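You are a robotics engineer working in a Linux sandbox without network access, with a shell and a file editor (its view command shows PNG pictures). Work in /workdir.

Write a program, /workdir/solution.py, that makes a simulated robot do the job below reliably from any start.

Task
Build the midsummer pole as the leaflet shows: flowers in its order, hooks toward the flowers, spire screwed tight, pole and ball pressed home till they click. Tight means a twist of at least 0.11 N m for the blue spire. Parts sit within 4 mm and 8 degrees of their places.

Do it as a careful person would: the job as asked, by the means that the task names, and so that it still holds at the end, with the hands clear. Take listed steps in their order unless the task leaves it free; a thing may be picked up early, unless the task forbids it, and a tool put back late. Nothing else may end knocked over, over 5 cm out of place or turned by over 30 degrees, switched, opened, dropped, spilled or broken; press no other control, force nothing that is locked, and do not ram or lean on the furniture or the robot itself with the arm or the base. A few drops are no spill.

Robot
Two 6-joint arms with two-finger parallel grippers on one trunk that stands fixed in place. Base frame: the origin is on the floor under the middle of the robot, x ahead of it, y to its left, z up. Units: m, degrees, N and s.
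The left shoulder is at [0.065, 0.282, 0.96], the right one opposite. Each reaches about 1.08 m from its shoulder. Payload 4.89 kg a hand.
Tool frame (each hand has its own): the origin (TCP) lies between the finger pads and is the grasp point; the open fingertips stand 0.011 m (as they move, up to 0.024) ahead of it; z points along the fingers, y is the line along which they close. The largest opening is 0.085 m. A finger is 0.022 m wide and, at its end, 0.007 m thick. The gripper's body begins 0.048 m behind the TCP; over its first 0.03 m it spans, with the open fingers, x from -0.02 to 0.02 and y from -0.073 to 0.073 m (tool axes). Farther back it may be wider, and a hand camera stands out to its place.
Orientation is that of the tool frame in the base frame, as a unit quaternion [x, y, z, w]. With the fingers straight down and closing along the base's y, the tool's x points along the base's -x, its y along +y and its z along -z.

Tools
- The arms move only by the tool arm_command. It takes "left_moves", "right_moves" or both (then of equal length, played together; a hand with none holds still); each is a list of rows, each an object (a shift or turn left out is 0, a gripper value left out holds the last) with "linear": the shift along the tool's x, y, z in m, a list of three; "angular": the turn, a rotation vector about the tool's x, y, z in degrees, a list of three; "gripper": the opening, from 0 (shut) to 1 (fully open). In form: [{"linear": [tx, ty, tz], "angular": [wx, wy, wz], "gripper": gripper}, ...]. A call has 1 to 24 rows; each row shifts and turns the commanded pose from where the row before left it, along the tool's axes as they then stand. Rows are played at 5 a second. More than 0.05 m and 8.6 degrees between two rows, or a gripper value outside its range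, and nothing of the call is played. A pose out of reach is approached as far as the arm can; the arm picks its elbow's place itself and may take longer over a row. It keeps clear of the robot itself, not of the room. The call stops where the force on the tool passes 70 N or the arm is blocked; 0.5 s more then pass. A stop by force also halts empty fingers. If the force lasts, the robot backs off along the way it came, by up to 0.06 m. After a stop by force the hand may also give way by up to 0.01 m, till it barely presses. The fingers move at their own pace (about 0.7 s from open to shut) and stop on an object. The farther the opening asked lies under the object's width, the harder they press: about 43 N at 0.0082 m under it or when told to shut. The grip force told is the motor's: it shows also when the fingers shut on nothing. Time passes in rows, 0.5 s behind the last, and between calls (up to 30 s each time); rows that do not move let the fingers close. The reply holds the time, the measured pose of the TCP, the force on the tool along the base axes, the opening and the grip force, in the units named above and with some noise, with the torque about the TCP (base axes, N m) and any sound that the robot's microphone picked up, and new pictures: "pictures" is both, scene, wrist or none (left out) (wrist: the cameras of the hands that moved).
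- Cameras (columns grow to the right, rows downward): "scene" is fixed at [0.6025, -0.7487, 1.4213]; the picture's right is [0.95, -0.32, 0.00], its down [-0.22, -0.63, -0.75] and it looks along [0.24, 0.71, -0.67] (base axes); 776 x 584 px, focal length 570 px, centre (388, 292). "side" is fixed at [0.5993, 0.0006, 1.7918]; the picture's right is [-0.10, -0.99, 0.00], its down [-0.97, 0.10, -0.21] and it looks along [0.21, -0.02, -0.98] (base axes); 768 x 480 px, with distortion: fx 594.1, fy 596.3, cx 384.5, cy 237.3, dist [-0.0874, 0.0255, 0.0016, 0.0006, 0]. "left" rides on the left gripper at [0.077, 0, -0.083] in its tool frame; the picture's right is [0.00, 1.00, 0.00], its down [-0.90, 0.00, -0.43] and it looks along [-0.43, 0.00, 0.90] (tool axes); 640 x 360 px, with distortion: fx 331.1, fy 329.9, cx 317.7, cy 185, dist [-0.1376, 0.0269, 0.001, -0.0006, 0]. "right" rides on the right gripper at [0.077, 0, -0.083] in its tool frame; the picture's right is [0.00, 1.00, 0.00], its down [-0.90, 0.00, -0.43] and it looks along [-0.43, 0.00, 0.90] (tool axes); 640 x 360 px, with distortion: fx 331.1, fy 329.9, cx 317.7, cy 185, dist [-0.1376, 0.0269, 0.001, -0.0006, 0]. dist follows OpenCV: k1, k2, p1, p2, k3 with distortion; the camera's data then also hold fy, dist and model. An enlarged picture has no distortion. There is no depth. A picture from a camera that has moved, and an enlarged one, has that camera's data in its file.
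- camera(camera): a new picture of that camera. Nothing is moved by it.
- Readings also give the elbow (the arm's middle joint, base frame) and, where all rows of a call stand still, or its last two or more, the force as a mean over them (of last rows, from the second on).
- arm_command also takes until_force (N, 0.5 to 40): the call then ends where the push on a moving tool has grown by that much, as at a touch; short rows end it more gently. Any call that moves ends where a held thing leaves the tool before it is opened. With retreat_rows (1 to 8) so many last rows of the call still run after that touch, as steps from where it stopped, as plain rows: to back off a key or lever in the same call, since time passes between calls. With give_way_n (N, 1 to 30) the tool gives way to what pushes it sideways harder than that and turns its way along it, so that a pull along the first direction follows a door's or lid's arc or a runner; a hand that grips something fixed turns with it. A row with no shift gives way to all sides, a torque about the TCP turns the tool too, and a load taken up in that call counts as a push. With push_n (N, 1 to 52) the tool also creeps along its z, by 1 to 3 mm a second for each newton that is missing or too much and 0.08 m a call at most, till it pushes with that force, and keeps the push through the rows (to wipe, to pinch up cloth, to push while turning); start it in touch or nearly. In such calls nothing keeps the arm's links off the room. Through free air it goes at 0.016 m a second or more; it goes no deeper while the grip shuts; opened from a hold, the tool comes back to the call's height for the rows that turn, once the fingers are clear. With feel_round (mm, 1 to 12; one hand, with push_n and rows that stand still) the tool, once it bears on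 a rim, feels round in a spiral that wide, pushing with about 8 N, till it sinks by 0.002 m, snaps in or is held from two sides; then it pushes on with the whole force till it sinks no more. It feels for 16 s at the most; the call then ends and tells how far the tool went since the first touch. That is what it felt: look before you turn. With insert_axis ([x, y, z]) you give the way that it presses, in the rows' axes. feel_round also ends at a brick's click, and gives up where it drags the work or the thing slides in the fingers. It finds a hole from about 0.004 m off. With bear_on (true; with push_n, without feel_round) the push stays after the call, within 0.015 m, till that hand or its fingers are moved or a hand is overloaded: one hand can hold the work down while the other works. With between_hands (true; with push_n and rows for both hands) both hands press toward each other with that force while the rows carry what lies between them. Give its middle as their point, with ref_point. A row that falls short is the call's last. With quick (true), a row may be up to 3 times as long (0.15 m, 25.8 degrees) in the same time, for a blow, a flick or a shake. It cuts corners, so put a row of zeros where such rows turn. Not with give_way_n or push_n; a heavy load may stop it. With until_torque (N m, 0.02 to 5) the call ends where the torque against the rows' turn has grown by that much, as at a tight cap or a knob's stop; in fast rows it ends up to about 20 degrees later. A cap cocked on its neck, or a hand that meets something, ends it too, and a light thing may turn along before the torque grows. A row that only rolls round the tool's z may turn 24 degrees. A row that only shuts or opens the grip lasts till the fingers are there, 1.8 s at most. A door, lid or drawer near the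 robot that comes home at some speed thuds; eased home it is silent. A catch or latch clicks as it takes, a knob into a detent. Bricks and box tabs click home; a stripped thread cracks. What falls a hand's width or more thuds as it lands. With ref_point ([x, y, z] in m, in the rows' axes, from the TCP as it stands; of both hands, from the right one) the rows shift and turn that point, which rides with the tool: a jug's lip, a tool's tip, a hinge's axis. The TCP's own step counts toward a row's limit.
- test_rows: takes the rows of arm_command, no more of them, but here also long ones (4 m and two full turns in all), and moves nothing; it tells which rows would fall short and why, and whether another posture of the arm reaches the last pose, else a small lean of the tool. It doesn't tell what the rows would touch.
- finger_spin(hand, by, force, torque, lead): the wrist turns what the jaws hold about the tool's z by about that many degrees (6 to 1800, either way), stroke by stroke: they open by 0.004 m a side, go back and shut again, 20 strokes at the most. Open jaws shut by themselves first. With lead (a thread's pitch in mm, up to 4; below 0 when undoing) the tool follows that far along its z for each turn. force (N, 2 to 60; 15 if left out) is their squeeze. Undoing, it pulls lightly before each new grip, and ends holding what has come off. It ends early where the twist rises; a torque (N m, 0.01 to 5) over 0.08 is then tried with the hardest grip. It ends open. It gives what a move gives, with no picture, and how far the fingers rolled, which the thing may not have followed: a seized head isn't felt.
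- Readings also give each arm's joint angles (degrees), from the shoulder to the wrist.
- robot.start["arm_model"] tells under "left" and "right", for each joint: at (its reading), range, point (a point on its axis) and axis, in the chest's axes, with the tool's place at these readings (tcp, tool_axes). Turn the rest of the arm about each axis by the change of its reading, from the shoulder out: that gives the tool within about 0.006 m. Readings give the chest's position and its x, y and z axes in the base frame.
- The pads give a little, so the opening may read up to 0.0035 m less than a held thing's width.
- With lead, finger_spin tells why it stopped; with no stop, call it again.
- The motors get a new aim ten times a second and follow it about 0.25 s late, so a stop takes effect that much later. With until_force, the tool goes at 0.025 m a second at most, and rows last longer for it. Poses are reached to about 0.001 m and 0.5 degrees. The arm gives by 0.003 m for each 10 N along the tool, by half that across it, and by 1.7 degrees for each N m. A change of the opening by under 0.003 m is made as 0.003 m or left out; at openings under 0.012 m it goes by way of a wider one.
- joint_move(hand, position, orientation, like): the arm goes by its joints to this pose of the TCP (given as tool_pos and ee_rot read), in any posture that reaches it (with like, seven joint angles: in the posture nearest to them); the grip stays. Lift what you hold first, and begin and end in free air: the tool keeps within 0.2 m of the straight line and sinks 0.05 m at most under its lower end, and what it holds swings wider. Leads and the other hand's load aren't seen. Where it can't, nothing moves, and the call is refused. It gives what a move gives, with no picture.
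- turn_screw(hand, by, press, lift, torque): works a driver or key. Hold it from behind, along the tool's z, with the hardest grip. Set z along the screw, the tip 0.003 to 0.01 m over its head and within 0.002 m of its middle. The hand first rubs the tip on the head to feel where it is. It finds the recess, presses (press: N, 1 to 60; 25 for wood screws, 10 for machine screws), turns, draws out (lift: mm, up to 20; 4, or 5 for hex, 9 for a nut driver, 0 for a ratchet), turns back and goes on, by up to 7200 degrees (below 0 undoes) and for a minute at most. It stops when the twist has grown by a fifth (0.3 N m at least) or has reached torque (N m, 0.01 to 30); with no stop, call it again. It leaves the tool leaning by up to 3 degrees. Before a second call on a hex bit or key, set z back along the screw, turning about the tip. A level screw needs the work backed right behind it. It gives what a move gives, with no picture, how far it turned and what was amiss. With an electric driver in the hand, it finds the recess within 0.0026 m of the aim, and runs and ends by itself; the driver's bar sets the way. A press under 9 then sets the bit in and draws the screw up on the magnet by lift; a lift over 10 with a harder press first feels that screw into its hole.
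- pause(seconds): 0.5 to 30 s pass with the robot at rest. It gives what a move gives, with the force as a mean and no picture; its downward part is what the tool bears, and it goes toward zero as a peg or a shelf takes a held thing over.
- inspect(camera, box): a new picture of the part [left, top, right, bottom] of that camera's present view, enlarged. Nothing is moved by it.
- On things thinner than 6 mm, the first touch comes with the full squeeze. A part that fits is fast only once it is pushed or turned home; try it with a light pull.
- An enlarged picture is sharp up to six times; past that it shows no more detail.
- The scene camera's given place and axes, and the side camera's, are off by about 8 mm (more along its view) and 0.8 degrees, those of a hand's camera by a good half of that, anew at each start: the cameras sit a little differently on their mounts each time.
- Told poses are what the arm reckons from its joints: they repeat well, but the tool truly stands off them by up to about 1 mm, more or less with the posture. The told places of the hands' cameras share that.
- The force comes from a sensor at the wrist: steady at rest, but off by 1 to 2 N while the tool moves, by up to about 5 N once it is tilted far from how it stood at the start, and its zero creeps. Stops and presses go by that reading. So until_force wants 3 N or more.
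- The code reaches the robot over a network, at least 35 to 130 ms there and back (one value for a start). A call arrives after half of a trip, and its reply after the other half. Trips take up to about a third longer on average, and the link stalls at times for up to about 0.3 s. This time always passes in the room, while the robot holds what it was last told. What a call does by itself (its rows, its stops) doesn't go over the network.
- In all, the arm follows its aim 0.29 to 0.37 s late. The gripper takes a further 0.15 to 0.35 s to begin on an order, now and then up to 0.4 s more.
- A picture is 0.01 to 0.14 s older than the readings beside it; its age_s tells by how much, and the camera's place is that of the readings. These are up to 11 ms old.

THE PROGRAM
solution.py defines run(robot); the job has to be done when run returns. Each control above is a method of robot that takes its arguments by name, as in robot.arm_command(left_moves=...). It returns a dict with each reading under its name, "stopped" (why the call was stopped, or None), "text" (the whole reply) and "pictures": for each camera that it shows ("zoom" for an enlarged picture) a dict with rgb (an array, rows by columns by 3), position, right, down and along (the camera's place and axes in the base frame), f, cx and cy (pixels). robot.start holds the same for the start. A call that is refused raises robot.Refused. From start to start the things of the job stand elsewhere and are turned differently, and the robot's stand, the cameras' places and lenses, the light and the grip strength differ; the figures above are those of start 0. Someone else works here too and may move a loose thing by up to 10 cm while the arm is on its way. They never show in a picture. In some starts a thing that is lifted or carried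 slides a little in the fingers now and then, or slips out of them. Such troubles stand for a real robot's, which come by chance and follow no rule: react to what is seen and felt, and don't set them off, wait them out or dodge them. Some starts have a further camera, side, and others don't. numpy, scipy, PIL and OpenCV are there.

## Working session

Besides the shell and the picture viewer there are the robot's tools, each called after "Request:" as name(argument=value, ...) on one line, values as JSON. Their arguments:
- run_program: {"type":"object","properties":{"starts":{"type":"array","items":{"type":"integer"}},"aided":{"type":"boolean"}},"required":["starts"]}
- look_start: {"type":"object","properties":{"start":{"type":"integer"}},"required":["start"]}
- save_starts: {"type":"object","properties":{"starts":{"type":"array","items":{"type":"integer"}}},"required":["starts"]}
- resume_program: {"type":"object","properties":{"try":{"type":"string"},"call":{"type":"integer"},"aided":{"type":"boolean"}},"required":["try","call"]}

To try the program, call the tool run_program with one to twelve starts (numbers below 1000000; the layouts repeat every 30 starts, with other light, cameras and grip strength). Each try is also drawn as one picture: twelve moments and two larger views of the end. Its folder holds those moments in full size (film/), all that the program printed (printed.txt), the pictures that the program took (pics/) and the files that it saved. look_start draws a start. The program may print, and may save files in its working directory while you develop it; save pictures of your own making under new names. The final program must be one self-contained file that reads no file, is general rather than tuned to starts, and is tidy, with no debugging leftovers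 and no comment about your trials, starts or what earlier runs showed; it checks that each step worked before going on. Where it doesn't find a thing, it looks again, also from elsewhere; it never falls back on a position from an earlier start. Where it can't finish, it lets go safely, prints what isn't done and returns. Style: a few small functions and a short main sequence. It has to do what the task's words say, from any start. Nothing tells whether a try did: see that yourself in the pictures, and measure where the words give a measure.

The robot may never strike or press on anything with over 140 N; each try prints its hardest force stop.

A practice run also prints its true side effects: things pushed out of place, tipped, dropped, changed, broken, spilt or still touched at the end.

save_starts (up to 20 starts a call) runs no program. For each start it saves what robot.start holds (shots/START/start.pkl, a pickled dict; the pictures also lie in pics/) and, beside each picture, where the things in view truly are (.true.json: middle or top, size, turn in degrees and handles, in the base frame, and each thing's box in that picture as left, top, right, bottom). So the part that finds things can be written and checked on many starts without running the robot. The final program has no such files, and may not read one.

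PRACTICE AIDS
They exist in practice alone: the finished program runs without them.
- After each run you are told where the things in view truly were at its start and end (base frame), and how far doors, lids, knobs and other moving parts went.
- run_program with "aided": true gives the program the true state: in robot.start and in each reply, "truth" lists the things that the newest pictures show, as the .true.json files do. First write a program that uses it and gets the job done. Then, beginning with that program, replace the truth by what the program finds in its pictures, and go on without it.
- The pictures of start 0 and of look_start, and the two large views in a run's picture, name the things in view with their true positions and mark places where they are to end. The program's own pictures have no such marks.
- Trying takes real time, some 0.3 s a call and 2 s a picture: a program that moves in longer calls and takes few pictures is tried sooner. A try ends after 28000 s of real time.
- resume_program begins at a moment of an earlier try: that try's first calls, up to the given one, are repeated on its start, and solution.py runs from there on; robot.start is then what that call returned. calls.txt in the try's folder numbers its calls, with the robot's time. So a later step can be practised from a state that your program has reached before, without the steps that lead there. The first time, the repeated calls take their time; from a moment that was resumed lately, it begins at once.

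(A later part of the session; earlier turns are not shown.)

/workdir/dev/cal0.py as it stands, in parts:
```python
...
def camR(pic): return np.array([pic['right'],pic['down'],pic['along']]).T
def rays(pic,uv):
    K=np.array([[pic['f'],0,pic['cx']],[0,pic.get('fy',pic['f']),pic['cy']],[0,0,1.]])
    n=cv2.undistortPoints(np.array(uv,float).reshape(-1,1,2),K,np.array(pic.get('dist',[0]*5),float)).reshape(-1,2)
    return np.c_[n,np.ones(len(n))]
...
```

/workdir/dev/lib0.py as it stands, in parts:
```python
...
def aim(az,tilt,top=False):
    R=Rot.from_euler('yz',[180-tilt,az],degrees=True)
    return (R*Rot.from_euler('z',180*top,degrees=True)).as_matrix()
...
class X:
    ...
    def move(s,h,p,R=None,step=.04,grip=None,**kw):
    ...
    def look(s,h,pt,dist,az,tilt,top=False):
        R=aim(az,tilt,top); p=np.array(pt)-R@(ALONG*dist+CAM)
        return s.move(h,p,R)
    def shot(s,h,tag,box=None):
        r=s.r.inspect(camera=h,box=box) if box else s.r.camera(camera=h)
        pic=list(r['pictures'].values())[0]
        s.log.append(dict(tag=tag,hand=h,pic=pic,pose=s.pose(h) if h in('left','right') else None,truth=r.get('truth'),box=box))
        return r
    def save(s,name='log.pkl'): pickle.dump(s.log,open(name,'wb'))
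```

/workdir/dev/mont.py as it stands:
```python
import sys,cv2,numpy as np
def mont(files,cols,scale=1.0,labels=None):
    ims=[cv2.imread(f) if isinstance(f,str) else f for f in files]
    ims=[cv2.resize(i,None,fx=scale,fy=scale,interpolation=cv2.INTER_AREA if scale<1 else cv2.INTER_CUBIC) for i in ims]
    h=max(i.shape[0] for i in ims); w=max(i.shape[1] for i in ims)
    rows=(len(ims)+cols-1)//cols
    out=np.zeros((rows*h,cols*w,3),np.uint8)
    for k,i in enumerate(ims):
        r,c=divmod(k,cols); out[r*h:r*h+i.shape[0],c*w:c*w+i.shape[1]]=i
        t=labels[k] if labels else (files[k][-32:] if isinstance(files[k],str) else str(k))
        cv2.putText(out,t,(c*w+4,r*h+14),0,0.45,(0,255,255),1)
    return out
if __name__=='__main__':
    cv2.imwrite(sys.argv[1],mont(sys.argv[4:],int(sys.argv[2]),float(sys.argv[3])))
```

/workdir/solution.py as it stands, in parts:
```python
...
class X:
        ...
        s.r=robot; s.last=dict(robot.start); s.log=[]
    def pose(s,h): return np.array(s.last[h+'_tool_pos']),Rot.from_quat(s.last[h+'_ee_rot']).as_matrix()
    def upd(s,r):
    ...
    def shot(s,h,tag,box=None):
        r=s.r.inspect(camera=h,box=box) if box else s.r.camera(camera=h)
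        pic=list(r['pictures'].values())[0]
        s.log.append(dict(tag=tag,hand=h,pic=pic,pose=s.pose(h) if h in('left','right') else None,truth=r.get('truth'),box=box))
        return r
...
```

View /workdir/dev/m1.png

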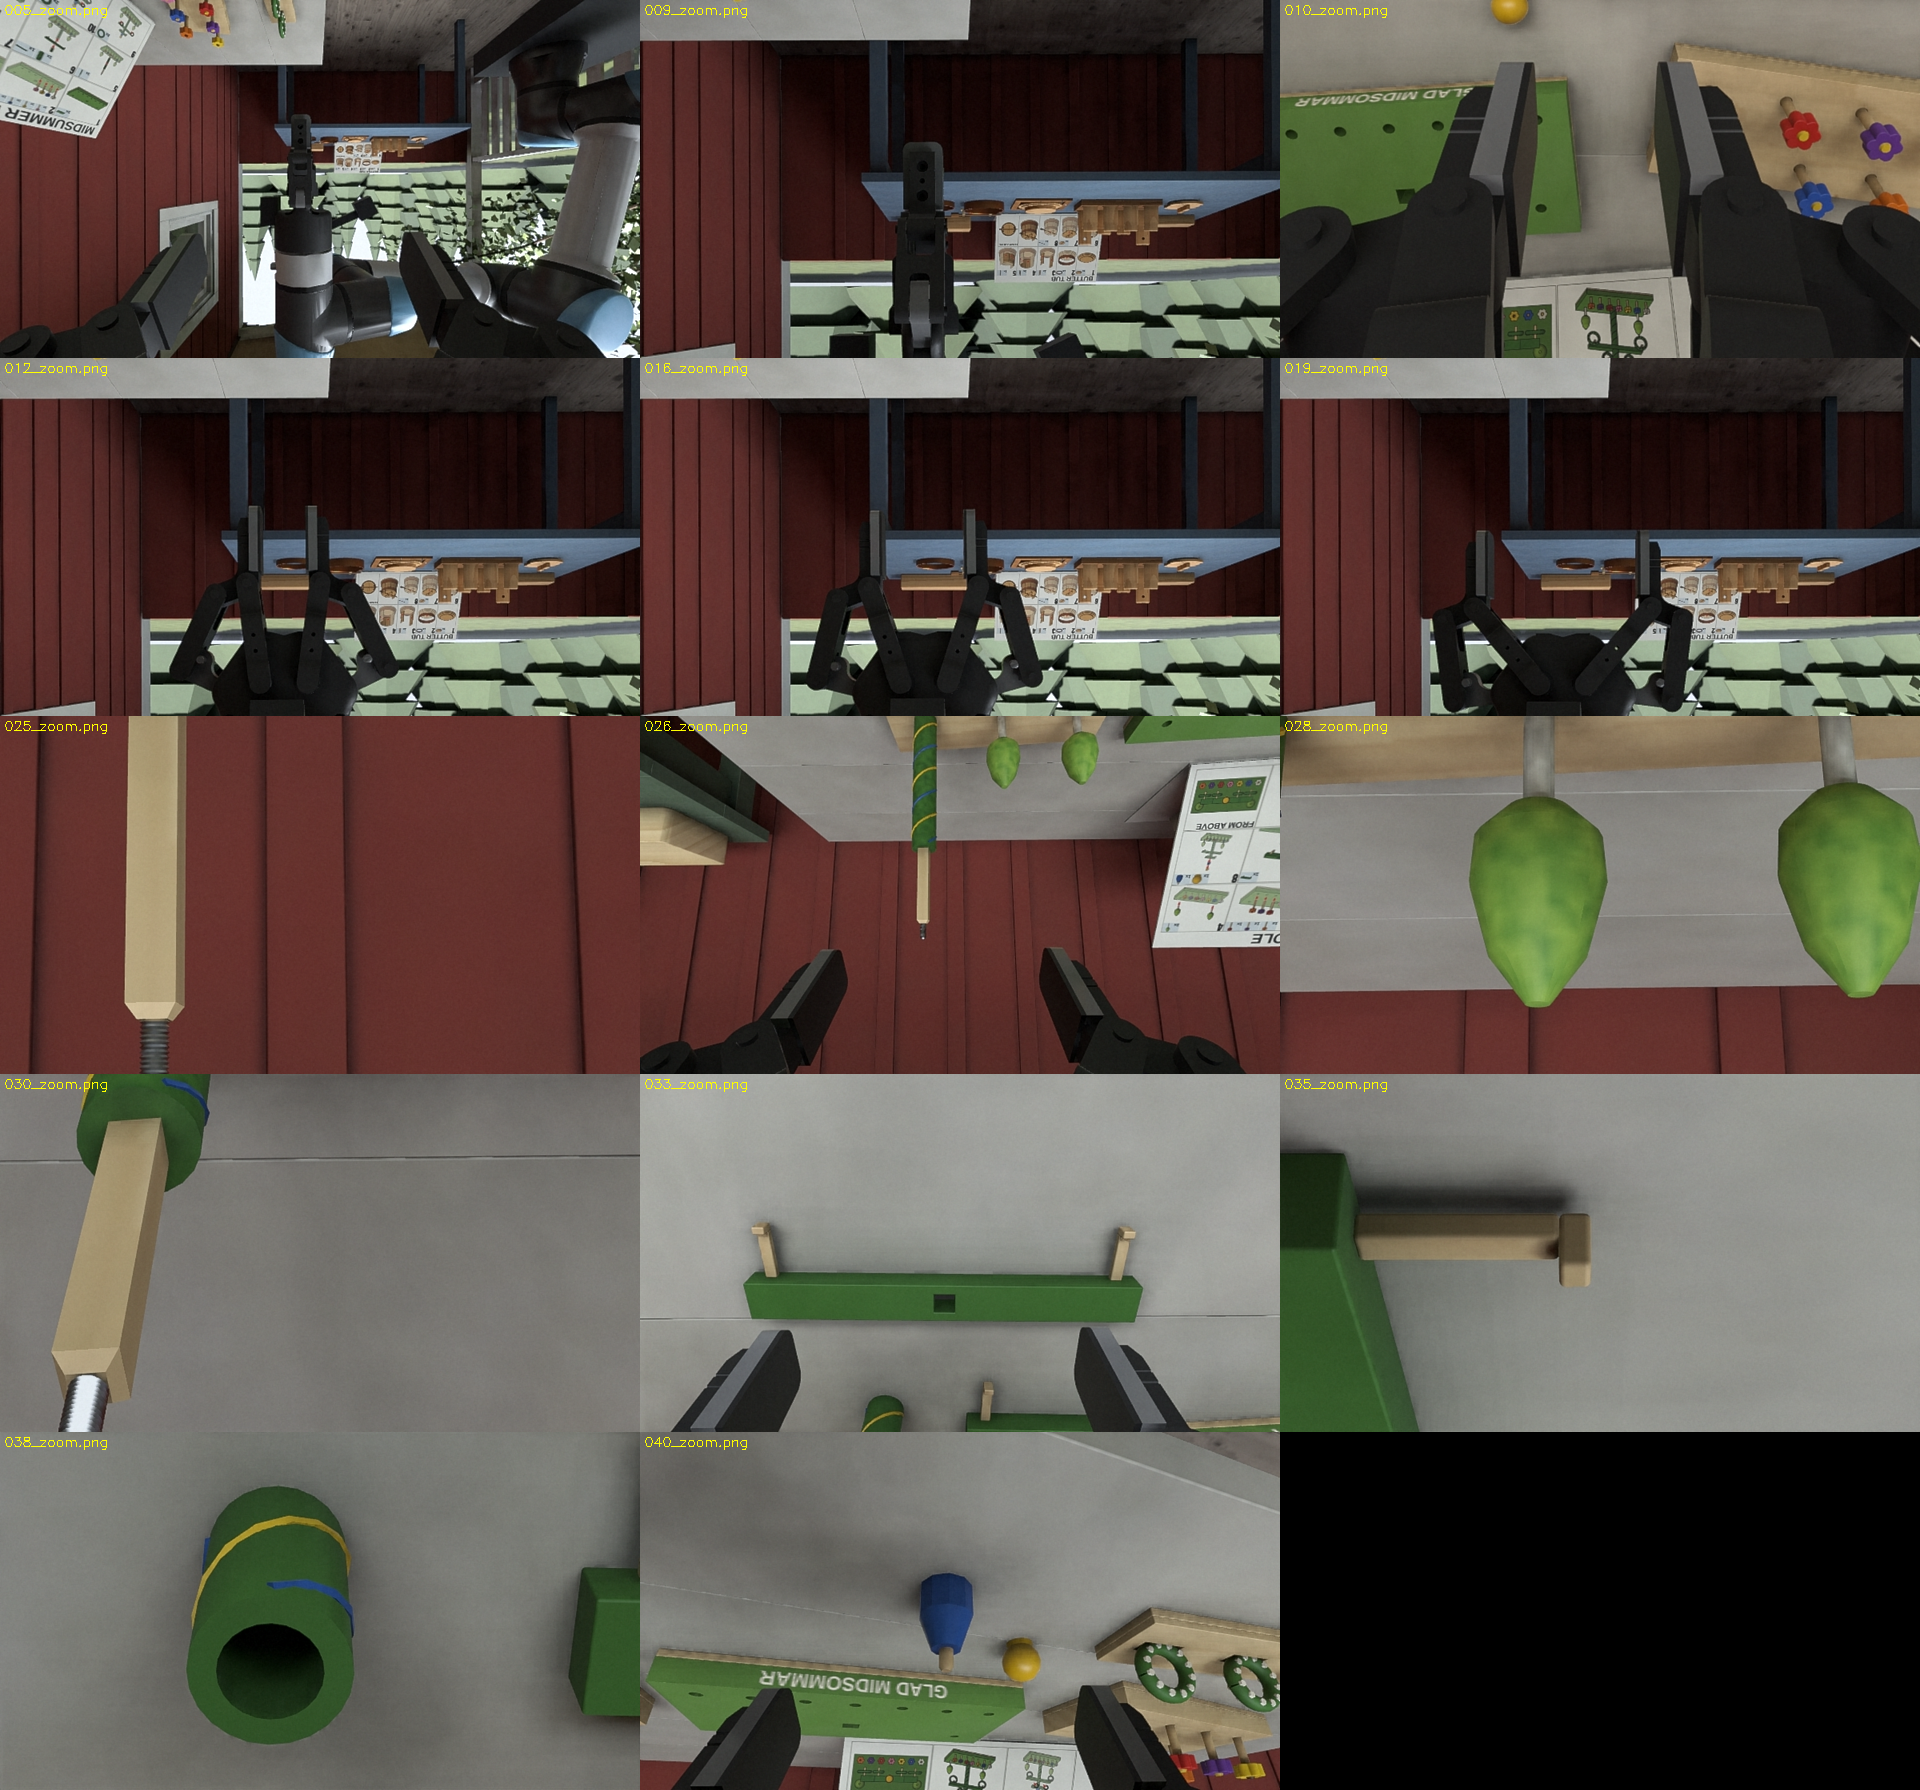

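```bash
cd /workdir; cat > dev/meas.py <<'EOF'
import sys; sys.path.insert(0,'/workdir/dev')
from cal0 import *
CAL={'left':([-.4,3.9,-.2],[-.28,.144,.027]),'right':([6.27,.35,-.68],[-.349,.095,.562])}
def cam(e):
    p=e['pic']; R=camR(p)
    if e['hand'] not in CAL: return p['position'],R
    t,r=CAL[e['hand']]; return p['position']+R@np.array(t)/1000, R@Rot.from_rotvec(np.radians(r)).as_matrix()
def ray(e,u,v):
    c,R=cam(e); return c,R@rays(e['pic'],[[u,v]])[0]
def onplane(e,u,v,p0,n):
    c,d=ray(e,u,v); return c+d*np.dot(np.array(p0)-c,n)/np.dot(d,n)
def onz(e,u,v,z): return onplane(e,u,v,[0,0,z],[0,0,1])
def onaxis(e,u,v,xy):
    c,_=cam(e); n=np.array([xy[0]-c[0],xy[1]-c[1],0]); n/=np.linalg.norm(n); P=onplane(e,u,v,[*xy,0],n)
    return round(np.dot(P[:2]-xy,[-n[1],n[0]])*1000,1),round(P[2]*1000,1)
def tri(*a):
    A=np.zeros((3,3));b=np.zeros(3)
    for e,u,v in a:
        c,d=ray(e,u,v); d=d/np.linalg.norm(d); M=np.eye(3)-np.outer(d,d); A+=M;b+=M@c
    return np.linalg.solve(A,b)
EOF
cat > dev/t.py <<'EOF'
from meas import *
L=pickle.load(open('/workdir/runs/004_start0/log.pkl','rb')); L3=pickle.load(open('/workdir/runs/003_start0/log.pkl','rb'))
print([(i,e['tag'],e['pic']['rgb'].shape) for i,e in enumerate(L)]); print([(i,e['tag']) for i,e in enumerate(L3)])
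P=tri((L[6],154,1020-716),(L[9],88,1385-1074)); print('shaft top',P)
xy=P[:2]
print('shaft',onaxis(L[6],125,1003-716,xy),onaxis(L[6],177,1003-716,xy),onaxis(L[6],185,1005-716,xy),'stud',onaxis(L[6],141,1040-716,xy),onaxis(L[6],168,1040-716,xy))
print('stud tip',onaxis(L[7],923-640,939-716,xy),'shoulder',onaxis(L[7],912-640,850-716,xy),onaxis(L[7],936-640,850-716,xy))
print('pole base', onaxis(L3[23],1540-1280,1184-1080,xy))
b=np.array([.931,-.332])
for u,v in [(1470,878),(1607,878),(1474,838),(1500,808),(1540,797),(1487,945),(1528,1003),(1552,1003),(1524,750),(1554,750)]: print('birch',onaxis(L[8],u-1280,v-716,b))
print('birch xy',tri((L[8],1540-1280,1003-716),(L3[23],1613-1280,1249-1080)),tri((L[8],1862-1280,993-716),(L3[23],1685-1280,1246-1080)))
for u,v in [(744,1284),(1143,1289),(1135,1322),(752,1317),(933,1294),(955,1294),(955,1312),(934,1312)]: print('bar',onz(L[10],u-640,v-1074,.754))
for u,v in [(766,1277),(777,1277),(1112,1280),(1123,1280)]: print('hookroot',onz(L[10],u-640,v-1074,.7495))
y=-.335-.092-.0025
for u,v in [(1357,1214),(1357,1243),(1560,1214),(1560,1243),(1590,1214),(1590,1272)]: print('hook',onplane(L[11],u-1280,v-1074,[0,y,0],[0,1,0]))
for u,v in [(187,1668),(354,1668),(216,1670),(324,1670)]: print('sleeve',onz(L[12],u,v-1432,.786))
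S=tri((L[13],946-640,1667-1432),(L3[14],842-640,1300-1080)); B=tri((L[13],1021-640,1664-1432),(L3[14],994-640,1259-1080)); print('spire',S,'ball',B)
for u,v in [(920,1585),(973,1585),(920,1610),(973,1610),(931,1650),(961,1650),(939,1665),(953,1665)]: print('spire',onaxis(L[13],u-640,v-1432,S[:2]))
print('ball',onaxis(L[13],1002-640,1664-1432,B[:2]),onaxis(L[13],1040-640,1664-1432,B[:2]))
for u,v in [(362,197),(380,207),(368,221),(354,210),(262,197),(262,225),(275,225),(332,258),(276,258),(300,116)]: print('grip',onplane(L[0],u,v,[0,.101,0],[0,1,0])-[.65,.1,1.05])
for k,pts in [(3,[(250,506),(263,506),(306,506),(317,506),(239,520),(239,570),(170,670),(397,670),(207,590),(285,632)]),(5,[(1476,531),(1488,531),(1639,531),(1466,545),(1433,615),(1443,690)])]:
  for u,v in pts: print('fing',k,onplane(L[k],u%640,v-358,[0,.09,0],[0,1,0])-[.65,.1,1.05])
for u,v in [(848,965),(1064,965),(925,790),(988,790),(956,976),(920,838),(920,905)]: print('flower',onaxis(L3[11],u-640,v-720,np.array([.83,.239])))
EOF
cd dev; python3 t.py
```

```text
[(0, 'grip', (358, 640, 3)), (1, 'grip', (358, 640, 3)), (2, 'own', (358, 640, 3)), (3, 'grip', (358, 640, 3)), (4, 'grip', (358, 640, 3)), (5, 'grip', (358, 640, 3)), (6, 'poletop', (358, 640, 3)), (7, 'pole', (358, 640, 3)), (8, 'birch', (358, 640, 3)), (9, 'poletop2', (358, 640, 3)), (10, 'bar', (358, 640, 3)), (11, 'hook', (358, 640, 3)), (12, 'sleeve', (358, 640, 3)), (13, 'spire', (358, 640, 3))]
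[(0, 'leaf'), (1, 'leafz'), (2, 'foot'), (3, 'footz'), (4, 'foot'), (5, 'footz'), (6, 'foot'), (7, 'footz'), (8, 'foot'), (9, 'footz'), (10, 'fl'), (11, 'flz'), (12, 'wr'), (13, 'wrz'), (14, 'ball'), (15, 'foot'), (16, 'footz'), (17, 'foot'), (18, 'footz'), (19, 'foot'), (20, 'footz'), (21, 'foot'), (22, 'footz'), (23, 'pole'), (24, 'bars')]
shaft top [ 0.9383 -0.4167  0.9806]
shaft (np.float64(-5.7), np.float64(977.2)) (np.float64(4.5), np.float64(977.2)) (np.float64(6.1), np.float64(977.6)) stud (np.float64(-2.5), np.float64(984.5)) (np.float64(2.8), np.float64(984.5))
stud tip (np.float64(0.1), np.float64(994.7)) shoulder (np.float64(-11.3), np.float64(909.5)) (np.float64(11.8), np.float64(908.7))
pole base (np.float64(-1.0), np.float64(763.5))
birch (np.float64(-21.0), np.float64(815.5))
birch (np.float64(12.1), np.float64(815.5))
birch (np.float64(-20.3), np.float64(805.0))
birch (np.float64(-14.1), np.float64(797.0))
birch (np.float64(-4.2), np.float64(794.0))
birch (np.float64(-16.6), np.float64(832.4))
birch (np.float64(-6.8), np.float64(846.6))
birch (np.float64(-1.2), np.float64(846.6))
birch (np.float64(-8.3), np.float64(781.0))
birch (np.float64(-0.7), np.float64(780.9))
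birch xy [ 0.9371 -0.3371  0.8445] [ 0.9231 -0.2646  0.8469]
bar [ 0.723 -0.439  0.754]
bar [ 0.7273 -0.2325  0.754 ]
bar [ 0.748  -0.2326  0.754 ]
bar [ 0.7433 -0.4395  0.754 ]
bar [ 0.7296 -0.3421  0.754 ]
bar [ 0.7297 -0.3306  0.754 ]
bar [ 0.7408 -0.3306  0.754 ]
bar [ 0.7408 -0.3418  0.754 ]
hookroot [ 0.7214 -0.4293  0.7495]
hookroot [ 0.7214 -0.4236  0.7495]
hookroot [ 0.7243 -0.2476  0.7495]
hookroot [ 0.7243 -0.2418  0.7495]
hook [ 0.7226 -0.4295  0.743 ]
hook [ 0.7222 -0.4295  0.7473]
hook [ 0.6967 -0.4295  0.7433]
hook [ 0.6967 -0.4295  0.7476]
hook [ 0.6929 -0.4295  0.7434]
hook [ 0.6929 -0.4295  0.7518]
sleeve [ 0.8249 -0.3883  0.786 ]
sleeve [ 0.8253 -0.3645  0.786 ]
sleeve [ 0.8253 -0.3842  0.786 ]
sleeve [ 0.8255 -0.3688  0.786 ]
spire [ 0.7106 -0.029   0.784 ] ball [0.7569 0.0398 0.7546]
spire (np.float64(-13.9), np.float64(736.6))
spire (np.float64(14.7), np.float64(736.6))
spire (np.float64(-13.5), np.float64(752.2))
spire (np.float64(14.1), np.float64(752.3))
spire (np.float64(-7.4), np.float64(775.0))
spire (np.float64(7.4), np.float64(775.1))
spire (np.float64(-3.4), np.float64(783.0))
spire (np.float64(3.4), np.float64(783.0))
ball (np.float64(-12.8), np.float64(754.0)) (np.float64(12.1), np.float64(756.3))
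grip [-0.078   0.001   0.0859]
grip [-0.1016  0.001   0.0993]
grip [-0.0857  0.001   0.1176]
grip [-0.0674  0.001   0.103 ]
grip [0.0536 0.001  0.0852]
grip [0.0538 0.001  0.122 ]
grip [0.0367 0.001  0.1221]
grip [-0.038  0.001  0.166]
grip [0.0356 0.001  0.1655]
grip [ 0.003   0.001  -0.0211]
fing 3 [ 0.0187 -0.01   -0.0225]
fing 3 [ 0.0113 -0.01   -0.0224]
fing 3 [-0.0133 -0.01   -0.0223]
fing 3 [-0.0196 -0.01   -0.0223]
fing 3 [ 0.025  -0.01   -0.0145]
fing 3 [ 0.0252 -0.01    0.014 ]
fing 3 [ 0.0649 -0.01    0.071 ]
fing 3 [-0.0648 -0.01    0.0717]
fing 3 [ 0.0435 -0.01    0.0254]
fing 3 [-0.0009 -0.01    0.0496]
fing 5 [ 0.0495 -0.01   -0.0083]
fing 5 [ 0.0427 -0.01   -0.0083]
fing 5 [-0.0436 -0.01   -0.0078]
fing 5 [ 0.0553 -0.01   -0.0003]
fing 5 [ 0.0744 -0.01    0.0395]
fing 5 [ 0.0689 -0.01    0.0824]
flower (np.float64(-12.5), np.float64(802.6))
flower (np.float64(13.0), np.float64(802.6))
flower (np.float64(-3.7), np.float64(775.7))
flower (np.float64(4.5), np.float64(775.7))
flower (np.float64(0.3), np.float64(804.1))
flower (np.float64(-4.2), np.float64(783.6))
flower (np.float64(-4.1), np.float64(793.9))
```

```bash
cd /workdir
cat dev/lib0.py - > solution.py <<'EOF'
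def run(robot):
    x=X(robot)
    x.move('left',[.6,.3,1.05],aim(0,0))
    x.look('left',[1.07,.2,.82],.3,0,25); x.shot('left','leaf',[0,0,640,360])
    x.shot('left','leaf',[100,90,330,220])
    x.save()
EOF
```

```text
(no output)
```

Request:
run_program(starts=[0,7,13])

```text
start 0: the program ran to its end; ended at 4 s after 4 calls; force stops 0; side effects: none; picture: runs/005_start0/film.png
truly, at the start (base frame, m): pole foot middle [0.899, -0.052, 0.752], turned -86.0 degrees; long crossbar middle [0.721, -0.335, 0.747], turned -91.0 degrees; large wreath middle [0.704, 0.333, 0.771], turned -87.0 degrees; large wreath middle [0.708, 0.261, 0.771], turned -87.0 degrees; short crossbar middle [0.827, -0.269, 0.747], turned -92.0 degrees; small wreath middle [0.711, 0.189, 0.766], turned -87.0 degrees; small wreath middle [0.715, 0.117, 0.766], turned -87.0 degrees; pole sleeve middle [0.826, -0.376, 0.763], turned -108.0 degrees; white flower middle [0.82, 0.182, 0.775], turned -100.0 degrees; blue flower middle [0.892, 0.257, 0.775], turned -100.0 degrees; yellow flower middle [0.849, 0.353, 0.775], turned -100.0 degrees; pink flower middle [0.882, 0.2, 0.775], turned -100.0 degrees; red flower middle [0.83, 0.239, 0.775], turned -100.0 degrees; purple flower middle [0.84, 0.296, 0.775], turned -100.0 degrees; orange flower middle [0.902, 0.315, 0.775], turned -100.0 degrees; little birch middle [0.927, -0.262, 0.796], turned -86.0 degrees
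truly, at the end (base frame, m): pole foot middle [0.899, -0.052, 0.752], turned -86.0 degrees; long crossbar middle [0.721, -0.335, 0.747], turned -91.0 degrees; large wreath middle [0.704, 0.333, 0.771], turned -87.0 degrees; large wreath middle [0.708, 0.261, 0.771], turned -87.0 degrees; short crossbar middle [0.827, -0.269, 0.747], turned -92.0 degrees; small wreath middle [0.711, 0.189, 0.766], turned -87.0 degrees; small wreath middle [0.715, 0.117, 0.766], turned -87.0 degrees; pole sleeve middle [0.826, -0.376, 0.763], turned -108.0 degrees; white flower middle [0.82, 0.182, 0.775], turned -100.0 degrees; blue flower middle [0.892, 0.257, 0.775], turned -100.0 degrees; yellow flower middle [0.849, 0.353, 0.775], turned -100.0 degrees; pink flower middle [0.882, 0.2, 0.775], turned -100.0 degrees; red flower middle [0.83, 0.239, 0.775], turned -100.0 degrees; purple flower middle [0.84, 0.296, 0.775], turned -100.0 degrees; orange flower middle [0.902, 0.315, 0.775], turned -100.0 degrees; little birch middle [0.927, -0.262, 0.796], turned -86.0 degrees
move left n 3 t 1.3 err [ 0.1 -0.2  0.2] 0.11 None [-1.5, 7.4, 0.0, 95.8, 103.3, 90.0, -1.4] [0.5, -0.2, 0.3] [0.02, 0.08, -0.01]
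move left n 10 t 4.0 err [-0.462   0.3    -1.1191] 0.54 None [6.3, 50.5, 0.0, 51.9, 126.8, 92.9, 5.8] [1.3, -0.8, -0.5] [0.07, 0.08, 0.08]

start 7: the program ran to its end; ended at 5 s after 4 calls; force stops 0; side effects: none; picture: runs/005_start7/film.png
truly, at the start (base frame, m): pole foot middle [0.866, -0.047, 0.752], turned -75.0 degrees; long crossbar middle [0.738, -0.378, 0.747], turned -84.0 degrees; large wreath middle [0.717, 0.362, 0.771], turned -83.0 degrees; large wreath middle [0.726, 0.29, 0.771], turned -83.0 degrees; short crossbar middle [0.832, -0.31, 0.747], turned -102.0 degrees; small wreath middle [0.734, 0.219, 0.766], turned -83.0 degrees; small wreath middle [0.743, 0.148, 0.766], turned -83.0 degrees; pole sleeve middle [0.832, -0.426, 0.763], turned -128.0 degrees; white flower middle [0.832, 0.21, 0.775], turned -106.0 degrees; blue flower middle [0.912, 0.278, 0.775], turned -106.0 degrees; yellow flower middle [0.879, 0.378, 0.775], turned -106.0 degrees; pink flower middle [0.896, 0.222, 0.775], turned -106.0 degrees; red flower middle [0.848, 0.266, 0.775], turned -106.0 degrees; purple flower middle [0.863, 0.322, 0.775], turned -106.0 degrees; orange flower middle [0.927, 0.334, 0.775], turned -106.0 degrees; little birch middle [0.983, -0.283, 0.796], turned -91.0 degrees
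truly, at the end (base frame, m): pole foot middle [0.866, -0.047, 0.752], turned -75.0 degrees; long crossbar middle [0.738, -0.378, 0.747], turned -84.0 degrees; large wreath middle [0.717, 0.362, 0.771], turned -83.0 degrees; large wreath middle [0.726, 0.29, 0.771], turned -83.0 degrees; short crossbar middle [0.832, -0.31, 0.747], turned -102.0 degrees; small wreath middle [0.734, 0.219, 0.766], turned -83.0 degrees; small wreath middle [0.743, 0.148, 0.766], turned -83.0 degrees; pole sleeve middle [0.832, -0.426, 0.763], turned -128.0 degrees; white flower middle [0.832, 0.21, 0.775], turned -106.0 degrees; blue flower middle [0.912, 0.278, 0.775], turned -106.0 degrees; yellow flower middle [0.879, 0.378, 0.775], turned -106.0 degrees; pink flower middle [0.896, 0.222, 0.775], turned -106.0 degrees; red flower middle [0.848, 0.266, 0.775], turned -106.0 degrees; purple flower middle [0.863, 0.322, 0.775], turned -106.0 degrees; orange flower middle [0.927, 0.334, 0.775], turned -106.0 degrees; little birch middle [0.983, -0.283, 0.796], turned -91.0 degrees
move left n 5 t 1.7 err [0.1 0.6 0.5] 0.23 None [-1.6, 7.4, 0.0, 95.7, 103.1, 89.8, -1.6] [-0.1, -0.8, -0.2] [0.12, -0.02, 0.01]
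move left n 10 t 4.5 err [-0.462  -0.3    -0.5191] 0.36 None [6.3, 50.4, 0.0, 52.1, 127.3, 92.9, 5.6] [-1.1, 1.3, -0.6] [-0.17, -0.2, -0.1]

start 13: the program ran to its end; ended at 4 s after 4 calls; force stops 0; side effects: none; picture: runs/005_start13/film.png
truly, at the start (base frame, m): pole foot middle [0.865, -0.068, 0.752], turned -89.0 degrees; long crossbar middle [0.704, -0.329, 0.747], turned -66.0 degrees; large wreath middle [0.681, 0.325, 0.771], turned -78.0 degrees; large wreath middle [0.695, 0.254, 0.771], turned -78.0 degrees; short crossbar middle [0.826, -0.278, 0.747], turned -96.0 degrees; small wreath middle [0.71, 0.183, 0.766], turned -78.0 degrees; small wreath middle [0.724, 0.113, 0.766], turned -78.0 degrees; pole sleeve middle [0.868, -0.441, 0.763], turned -81.0 degrees; white flower middle [0.852, 0.215, 0.775], turned -119.0 degrees; blue flower middle [0.945, 0.262, 0.775], turned -119.0 degrees; yellow flower middle [0.937, 0.366, 0.775], turned -119.0 degrees; pink flower middle [0.917, 0.212, 0.775], turned -119.0 degrees; red flower middle [0.88, 0.265, 0.775], turned -119.0 degrees; purple flower middle [0.909, 0.316, 0.775], turned -119.0 degrees; orange flower middle [0.973, 0.313, 0.775], turned -119.0 degrees; little birch middle [0.949, -0.287, 0.796], turned -84.0 degrees
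truly, at the end (base frame, m): pole foot middle [0.865, -0.068, 0.752], turned -89.0 degrees; long crossbar middle [0.704, -0.329, 0.747], turned -66.0 degrees; large wreath middle [0.681, 0.325, 0.771], turned -78.0 degrees; large wreath middle [0.695, 0.254, 0.771], turned -78.0 degrees; short crossbar middle [0.826, -0.278, 0.747], turned -96.0 degrees; small wreath middle [0.71, 0.183, 0.766], turned -78.0 degrees; small wreath middle [0.724, 0.113, 0.766], turned -78.0 degrees; pole sleeve middle [0.868, -0.441, 0.763], turned -81.0 degrees; white flower middle [0.852, 0.215, 0.775], turned -119.0 degrees; blue flower middle [0.945, 0.262, 0.775], turned -119.0 degrees; yellow flower middle [0.937, 0.366, 0.775], turned -119.0 degrees; pink flower middle [0.917, 0.212, 0.775], turned -119.0 degrees; red flower middle [0.88, 0.265, 0.775], turned -119.0 degrees; purple flower middle [0.909, 0.316, 0.775], turned -119.0 degrees; orange flower middle [0.973, 0.313, 0.775], turned -119.0 degrees; little birch middle [0.949, -0.287, 0.796], turned -84.0 degrees
move left n 3 t 1.4 err [ 0.2  0.1 -0.3] 0.16 None [-1.5, 7.4, 0.0, 95.9, 103.4, 89.9, -1.6] [0.2, -0.4, 0.3] [0.07, 0.01, 0.01]
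move left n 10 t 4.1 err [-0.162  -0.2    -0.5191] 0.29 None [6.3, 50.4, 0.0, 52.1, 127.2, 92.7, 5.9] [0.7, 0.4, 1.8] [-0.06, 0.14, -0.05]
```

```bash
cd /workdir; python3 dev/mont.py dev/m1.png 2 1 $(for d in $(ls -d runs/* | tail -3); do ls $d/pics/*zoom.png; done)
```

```text
(no output)
```

View /workdir/dev/m1.png

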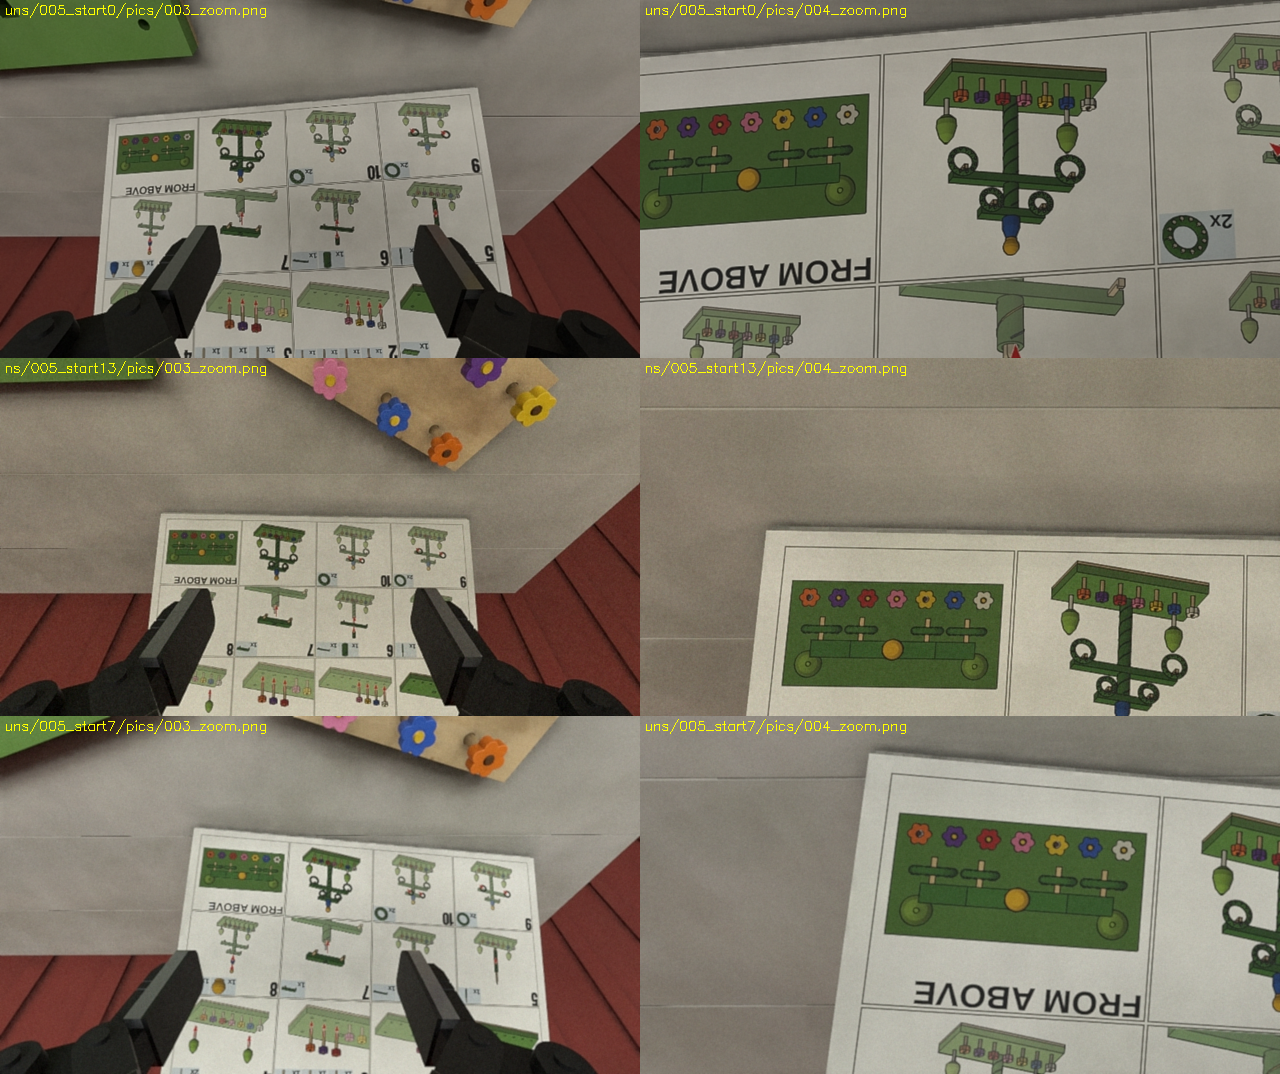

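```bash
cd /workdir; python3 - <<'EOF'
import cv2,numpy as np
im=cv2.imread('runs/005_start7/pics/004_zoom.png')
src=np.float32([[899.5,813.5],[1147,833],[1138.5,950.5],[884.5,933.5]])-[640,716]
s=4
dst=np.float32([[0,0],[270,0],[270,136],[0,136]])*s
o=cv2.warpPerspective(im,cv2.getPerspectiveTransform(src.astype(np.float32),dst),(270*s,136*s),flags=cv2.INTER_CUBIC)
for k in range(0,136,10): cv2.line(o,(0,k*s),(15,k*s),(255,255,255)); cv2.putText(o,str(k),(18,k*s+4),0,.4,(255,255,255))
f=cv2.imread('runs/005_start7/film.png'); print(f.shape)
f=cv2.resize(f,None,fx=1080/f.shape[1],fy=1080/f.shape[1],interpolation=cv2.INTER_AREA)
cv2.imwrite('dev/m1.png',np.vstack([o,f]))
EOF
```

```text
(1000, 1280, 3)
```

View /workdir/dev/m1.png

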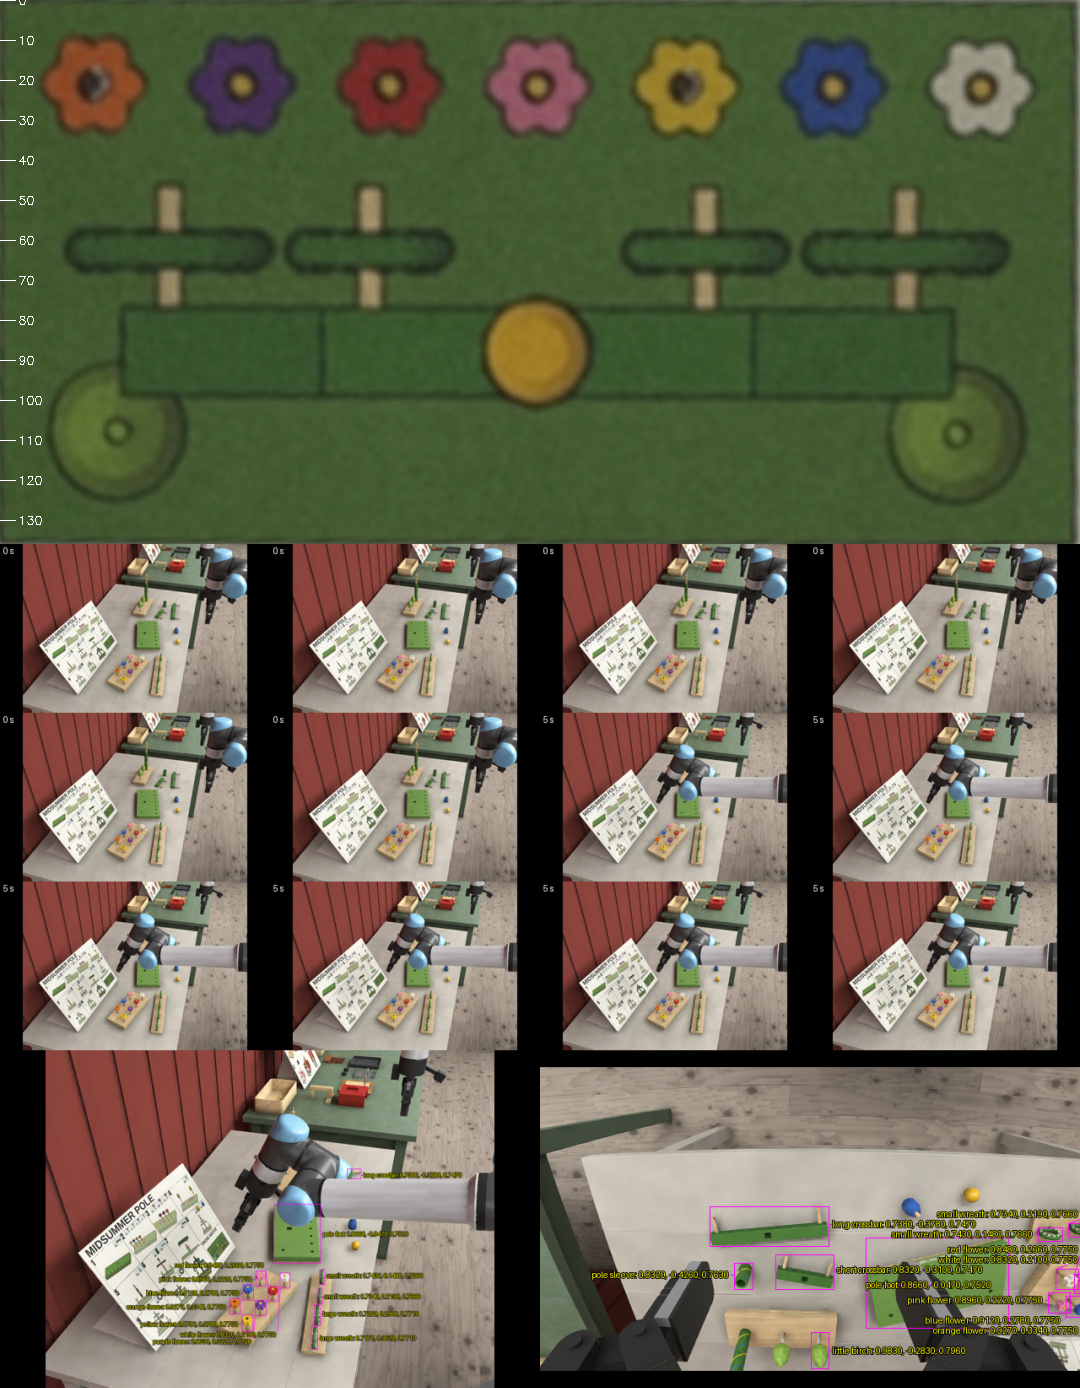

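```bash
cd /workdir
cat > dev/lib0.py <<'EOF'
import numpy as np, pickle, os, time
from scipy.spatial.transform import Rotation as Rot
np.set_printoptions(precision=2,suppress=True,linewidth=200)
def aim(az,tilt,top=False):
    R=Rot.from_euler('yz',[180-tilt,az],degrees=True)
    return (R*Rot.from_euler('z',180*top,degrees=True)).as_matrix()
def rz(a): return Rot.from_euler('z',a,degrees=True).as_matrix()
V=lambda *a: np.array(a,float); UP=V(0,0,1)
CAM=np.array([.077,0,-.083]); ALONG=np.array([-.43,0,.903])
OUT=open('out.txt','w')
def P(*a): print(*a,file=OUT,flush=True)
class X:
    def __init__(s,robot):
        s.r=robot; s.last=dict(robot.start); s.log=[]
    def pose(s,h): return np.array(s.last[h+'_tool_pos']),Rot.from_quat(s.last[h+'_ee_rot']).as_matrix()
    def upd(s,r):
        s.last.update({k:v for k,v in r.items()}); return r
    def rep(s,h,tag,r):
        std=('time','left_','right_','chest')
        ex=[l for l in r['text'].split('\n') if not l.startswith(std)]
        P(f"{tag} t={r['time']} p={np.array(r[h+'_tool_pos'])*1000} F={r[h+'_ft_force']} T={r[h+'_ft_torque']} o={r[h+'_opening']} g={r[h+'_gripper_force']} el={r[h+'_joint angles'][3]} j7={r[h+'_joint angles'][6]}",*ex)
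    def call(s,h,rows,tag='',**kw):
        r=s.upd(s.r.arm_command(**{h+'_moves':rows},**kw))
        if tag or r['stopped']: s.rep(h,tag,r)
        return r
    def move(s,h,p,R=None,step=.03,grip=None,tag='',**kw):
        p0,R0=s.pose(h); R=R0 if R is None else R
        rv=Rot.from_matrix(R0.T@R).as_rotvec(); d=np.array(p)-p0
        n=int(max(2,np.ceil(np.linalg.norm(d)/step),np.ceil(np.degrees(np.linalg.norm(rv))/5.3)))
        u=(1-np.cos(np.linspace(0,np.pi,n+1)))/2
        rows=[]
        for i in range(n):
            Ri=R0@Rot.from_rotvec(rv*u[i]).as_matrix(); du=u[i+1]-u[i]
            rows.append({'linear':(Ri.T@d*du).tolist(),'angular':np.degrees(rv*du).tolist()})
            if grip is not None: rows[-1]['gripper']=grip/.085
        rows.append({})
        for k in range(0,len(rows),24):
            r=s.call(h,rows[k:k+24],**kw)
        p1,R1=s.pose(h)
        if tag or np.linalg.norm(p1-p)>.001: s.rep(h,f'{tag} err {(p1-p)*1000} {np.degrees(Rot.from_matrix(R.T@R1).magnitude()):.2f}',r)
        return r
    def line(s,h,d,n,tag='line',still=0,**kw):
        R=s.pose(h)[1]
        return s.call(h,[{'linear':(R.T@np.array(d)/n).tolist()}]*n+[{}]*still,tag,**kw)
    def grip(s,h,w,tag='grip'): return s.call(h,[{'gripper':w/.085},{},{}],tag)
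    def wait(s,h,t=.5,tag='wait'):
        r=s.upd(s.r.pause(seconds=t)); s.rep(h,tag,r); return r
    def look(s,h,pt,dist,az,tilt,top=False):
        R=aim(az,tilt,top); p=np.array(pt)-R@(ALONG*dist+CAM)
        return s.move(h,p,R)
    def shot(s,h,tag,box=None):
        r=s.r.inspect(camera=h,box=box) if box else s.r.camera(camera=h)
        pic=list(r['pictures'].values())[0]
        s.log.append(dict(tag=tag,hand=h,pic=pic,pose=s.pose(h) if h in('left','right') else None,truth=r.get('truth'),box=box)); s.save()
        return r
    def zoom(s,c,pt,size,tag=''):
        if c in('left','right'):
            p,R=s.pose(c); q=R.T@(np.array(pt)-p)-CAM; q=V(q[1],-.903*q[0]-.43*q[2],q@ALONG); f,cx,cy,a=331,318,185,360/640
        else:
            D={'scene':([0.6025,-0.7487,1.4213],[[0.9461,-0.3239,0],[-0.2154,-0.6293,-0.7467],[0.2419,0.7065,-0.6651]],570,388,292,584/776),'side':([0.5993,0.0006,1.7918],[[-0.1007,-0.9949,0],[-0.9734,0.0986,-0.207],[0.2059,-0.0209,-0.9783]],594,384,237,480/768)}[c]
            q=np.array(D[1])@(np.array(pt)-D[0]); f,cx,cy,a=D[2:]
        u,v=cx+f*q[0]/q[2],cy+f*q[1]/q[2]; w=f*size/q[2]/2
        return s.shot(c,tag,[int(max(0,u-w)),int(max(0,v-w*a)),int(u+w),int(v+w*a)])
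    def save(s,name='log.pkl'): pickle.dump(s.log,open(name,'wb'))
# start 0 constants
POLE={'left':V(.9189,-.0495,.764),'right':V(.9187,-.0513,.764)}
def foot(h,x,y,z=0): return POLE[h]+rz(4)@V(x,y,z)
EOF
cat dev/lib0.py - > solution.py <<'EOF'
def run(robot):
    x=X(robot); h='left'
    x.move('right',[.72,-.3,.95],aim(45,20))
    x.look('right',foot('right',-.066,.07,.03),.25,35,35)
    for i,(src,off) in enumerate([(V(.820,.183,.798),0),(V(.892,.258,.798),.0015),(V(.849,.354,.798),.003)]):
        R=aim(-10-60,30); T=src-R[:,2]*.014
        x.move(h,T+UP*.08,R,grip=.04); x.move(h,T+UP*.02,R); x.zoom(h,src,.1); x.move(h,T,R,tag='at')
        x.grip(h,.015); x.wait(h)
        x.line(h,UP*.03,4,'lift'); x.wait(h); x.move(h,T+UP*.08,R)
        R=aim(4-60,30); dst=foot(h,-.066+off,.111-.037*i,.052+.003); T=dst-R[:,2]*.014
        x.move(h,T+UP*.04,R); x.move(h,T,R,tag='over'); x.zoom(h,dst-UP*.025,.16); x.zoom('right',dst-UP*.025,.16)
        x.wait(h)
        r=x.line(h,-UP*.03,15,'down',until_force=4); x.wait(h); x.zoom('right',dst-UP*.035,.16)
        if x.pose(h)[0][2]>T[2]-.012:
            ax=(x.pose(h)[1].T@-UP).tolist()
            x.call(h,[{}]*3,'feel',push_n=8,feel_round=4,insert_axis=ax); x.wait(h); x.zoom('right',dst-UP*.035,.16)
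        x.grip(h,.034); x.move(h,x.pose(h)[0]+UP*.08)
    x.zoom('right',dst-UP*.035,.2)
EOF
```

```text
(no output)
```

Request:
run_program(starts=[0])

```text
start 0: the program ran to its end; ended at 92 s after 66 calls; force stops 0; side effects: none; picture: runs/006_start0/film.png
truly, at the start (base frame, m): pole foot middle [0.899, -0.052, 0.752], turned -86.0 degrees; long crossbar middle [0.721, -0.335, 0.747], turned -91.0 degrees; large wreath middle [0.704, 0.333, 0.771], turned -87.0 degrees; large wreath middle [0.708, 0.261, 0.771], turned -87.0 degrees; short crossbar middle [0.827, -0.269, 0.747], turned -92.0 degrees; small wreath middle [0.711, 0.189, 0.766], turned -87.0 degrees; small wreath middle [0.715, 0.117, 0.766], turned -87.0 degrees; pole sleeve middle [0.826, -0.376, 0.763], turned -108.0 degrees; white flower middle [0.82, 0.182, 0.775], turned -100.0 degrees; blue flower middle [0.892, 0.257, 0.775], turned -100.0 degrees; yellow flower middle [0.849, 0.353, 0.775], turned -100.0 degrees; pink flower middle [0.882, 0.2, 0.775], turned -100.0 degrees; red flower middle [0.83, 0.239, 0.775], turned -100.0 degrees; purple flower middle [0.84, 0.296, 0.775], turned -100.0 degrees; orange flower middle [0.902, 0.315, 0.775], turned -100.0 degrees; little birch middle [0.927, -0.262, 0.796], turned -86.0 degrees
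truly, at the end (base frame, m): pole foot middle [0.899, -0.052, 0.752], turned -86.0 degrees; long crossbar middle [0.721, -0.335, 0.747], turned -91.0 degrees; large wreath middle [0.704, 0.333, 0.771], turned -87.0 degrees; large wreath middle [0.708, 0.261, 0.771], turned -87.0 degrees; short crossbar middle [0.827, -0.269, 0.747], turned -92.0 degrees; small wreath middle [0.711, 0.189, 0.766], turned -87.0 degrees; small wreath middle [0.715, 0.117, 0.766], turned -87.0 degrees; pole sleeve middle [0.826, -0.376, 0.763], turned -108.0 degrees; white flower middle [0.845, 0.056, 0.775], turned -86.0 degrees; blue flower middle [0.848, 0.019, 0.775], turned -86.0 degrees; yellow flower middle [0.85, -0.018, 0.775], turned -86.0 degrees; pink flower middle [0.882, 0.2, 0.775], turned -100.0 degrees; red flower middle [0.83, 0.239, 0.775], turned -100.0 degrees; purple flower middle [0.84, 0.296, 0.775], turned -100.0 degrees; orange flower middle [0.902, 0.315, 0.775], turned -100.0 degrees; little birch middle [0.927, -0.262, 0.796], turned -86.0 degrees
```

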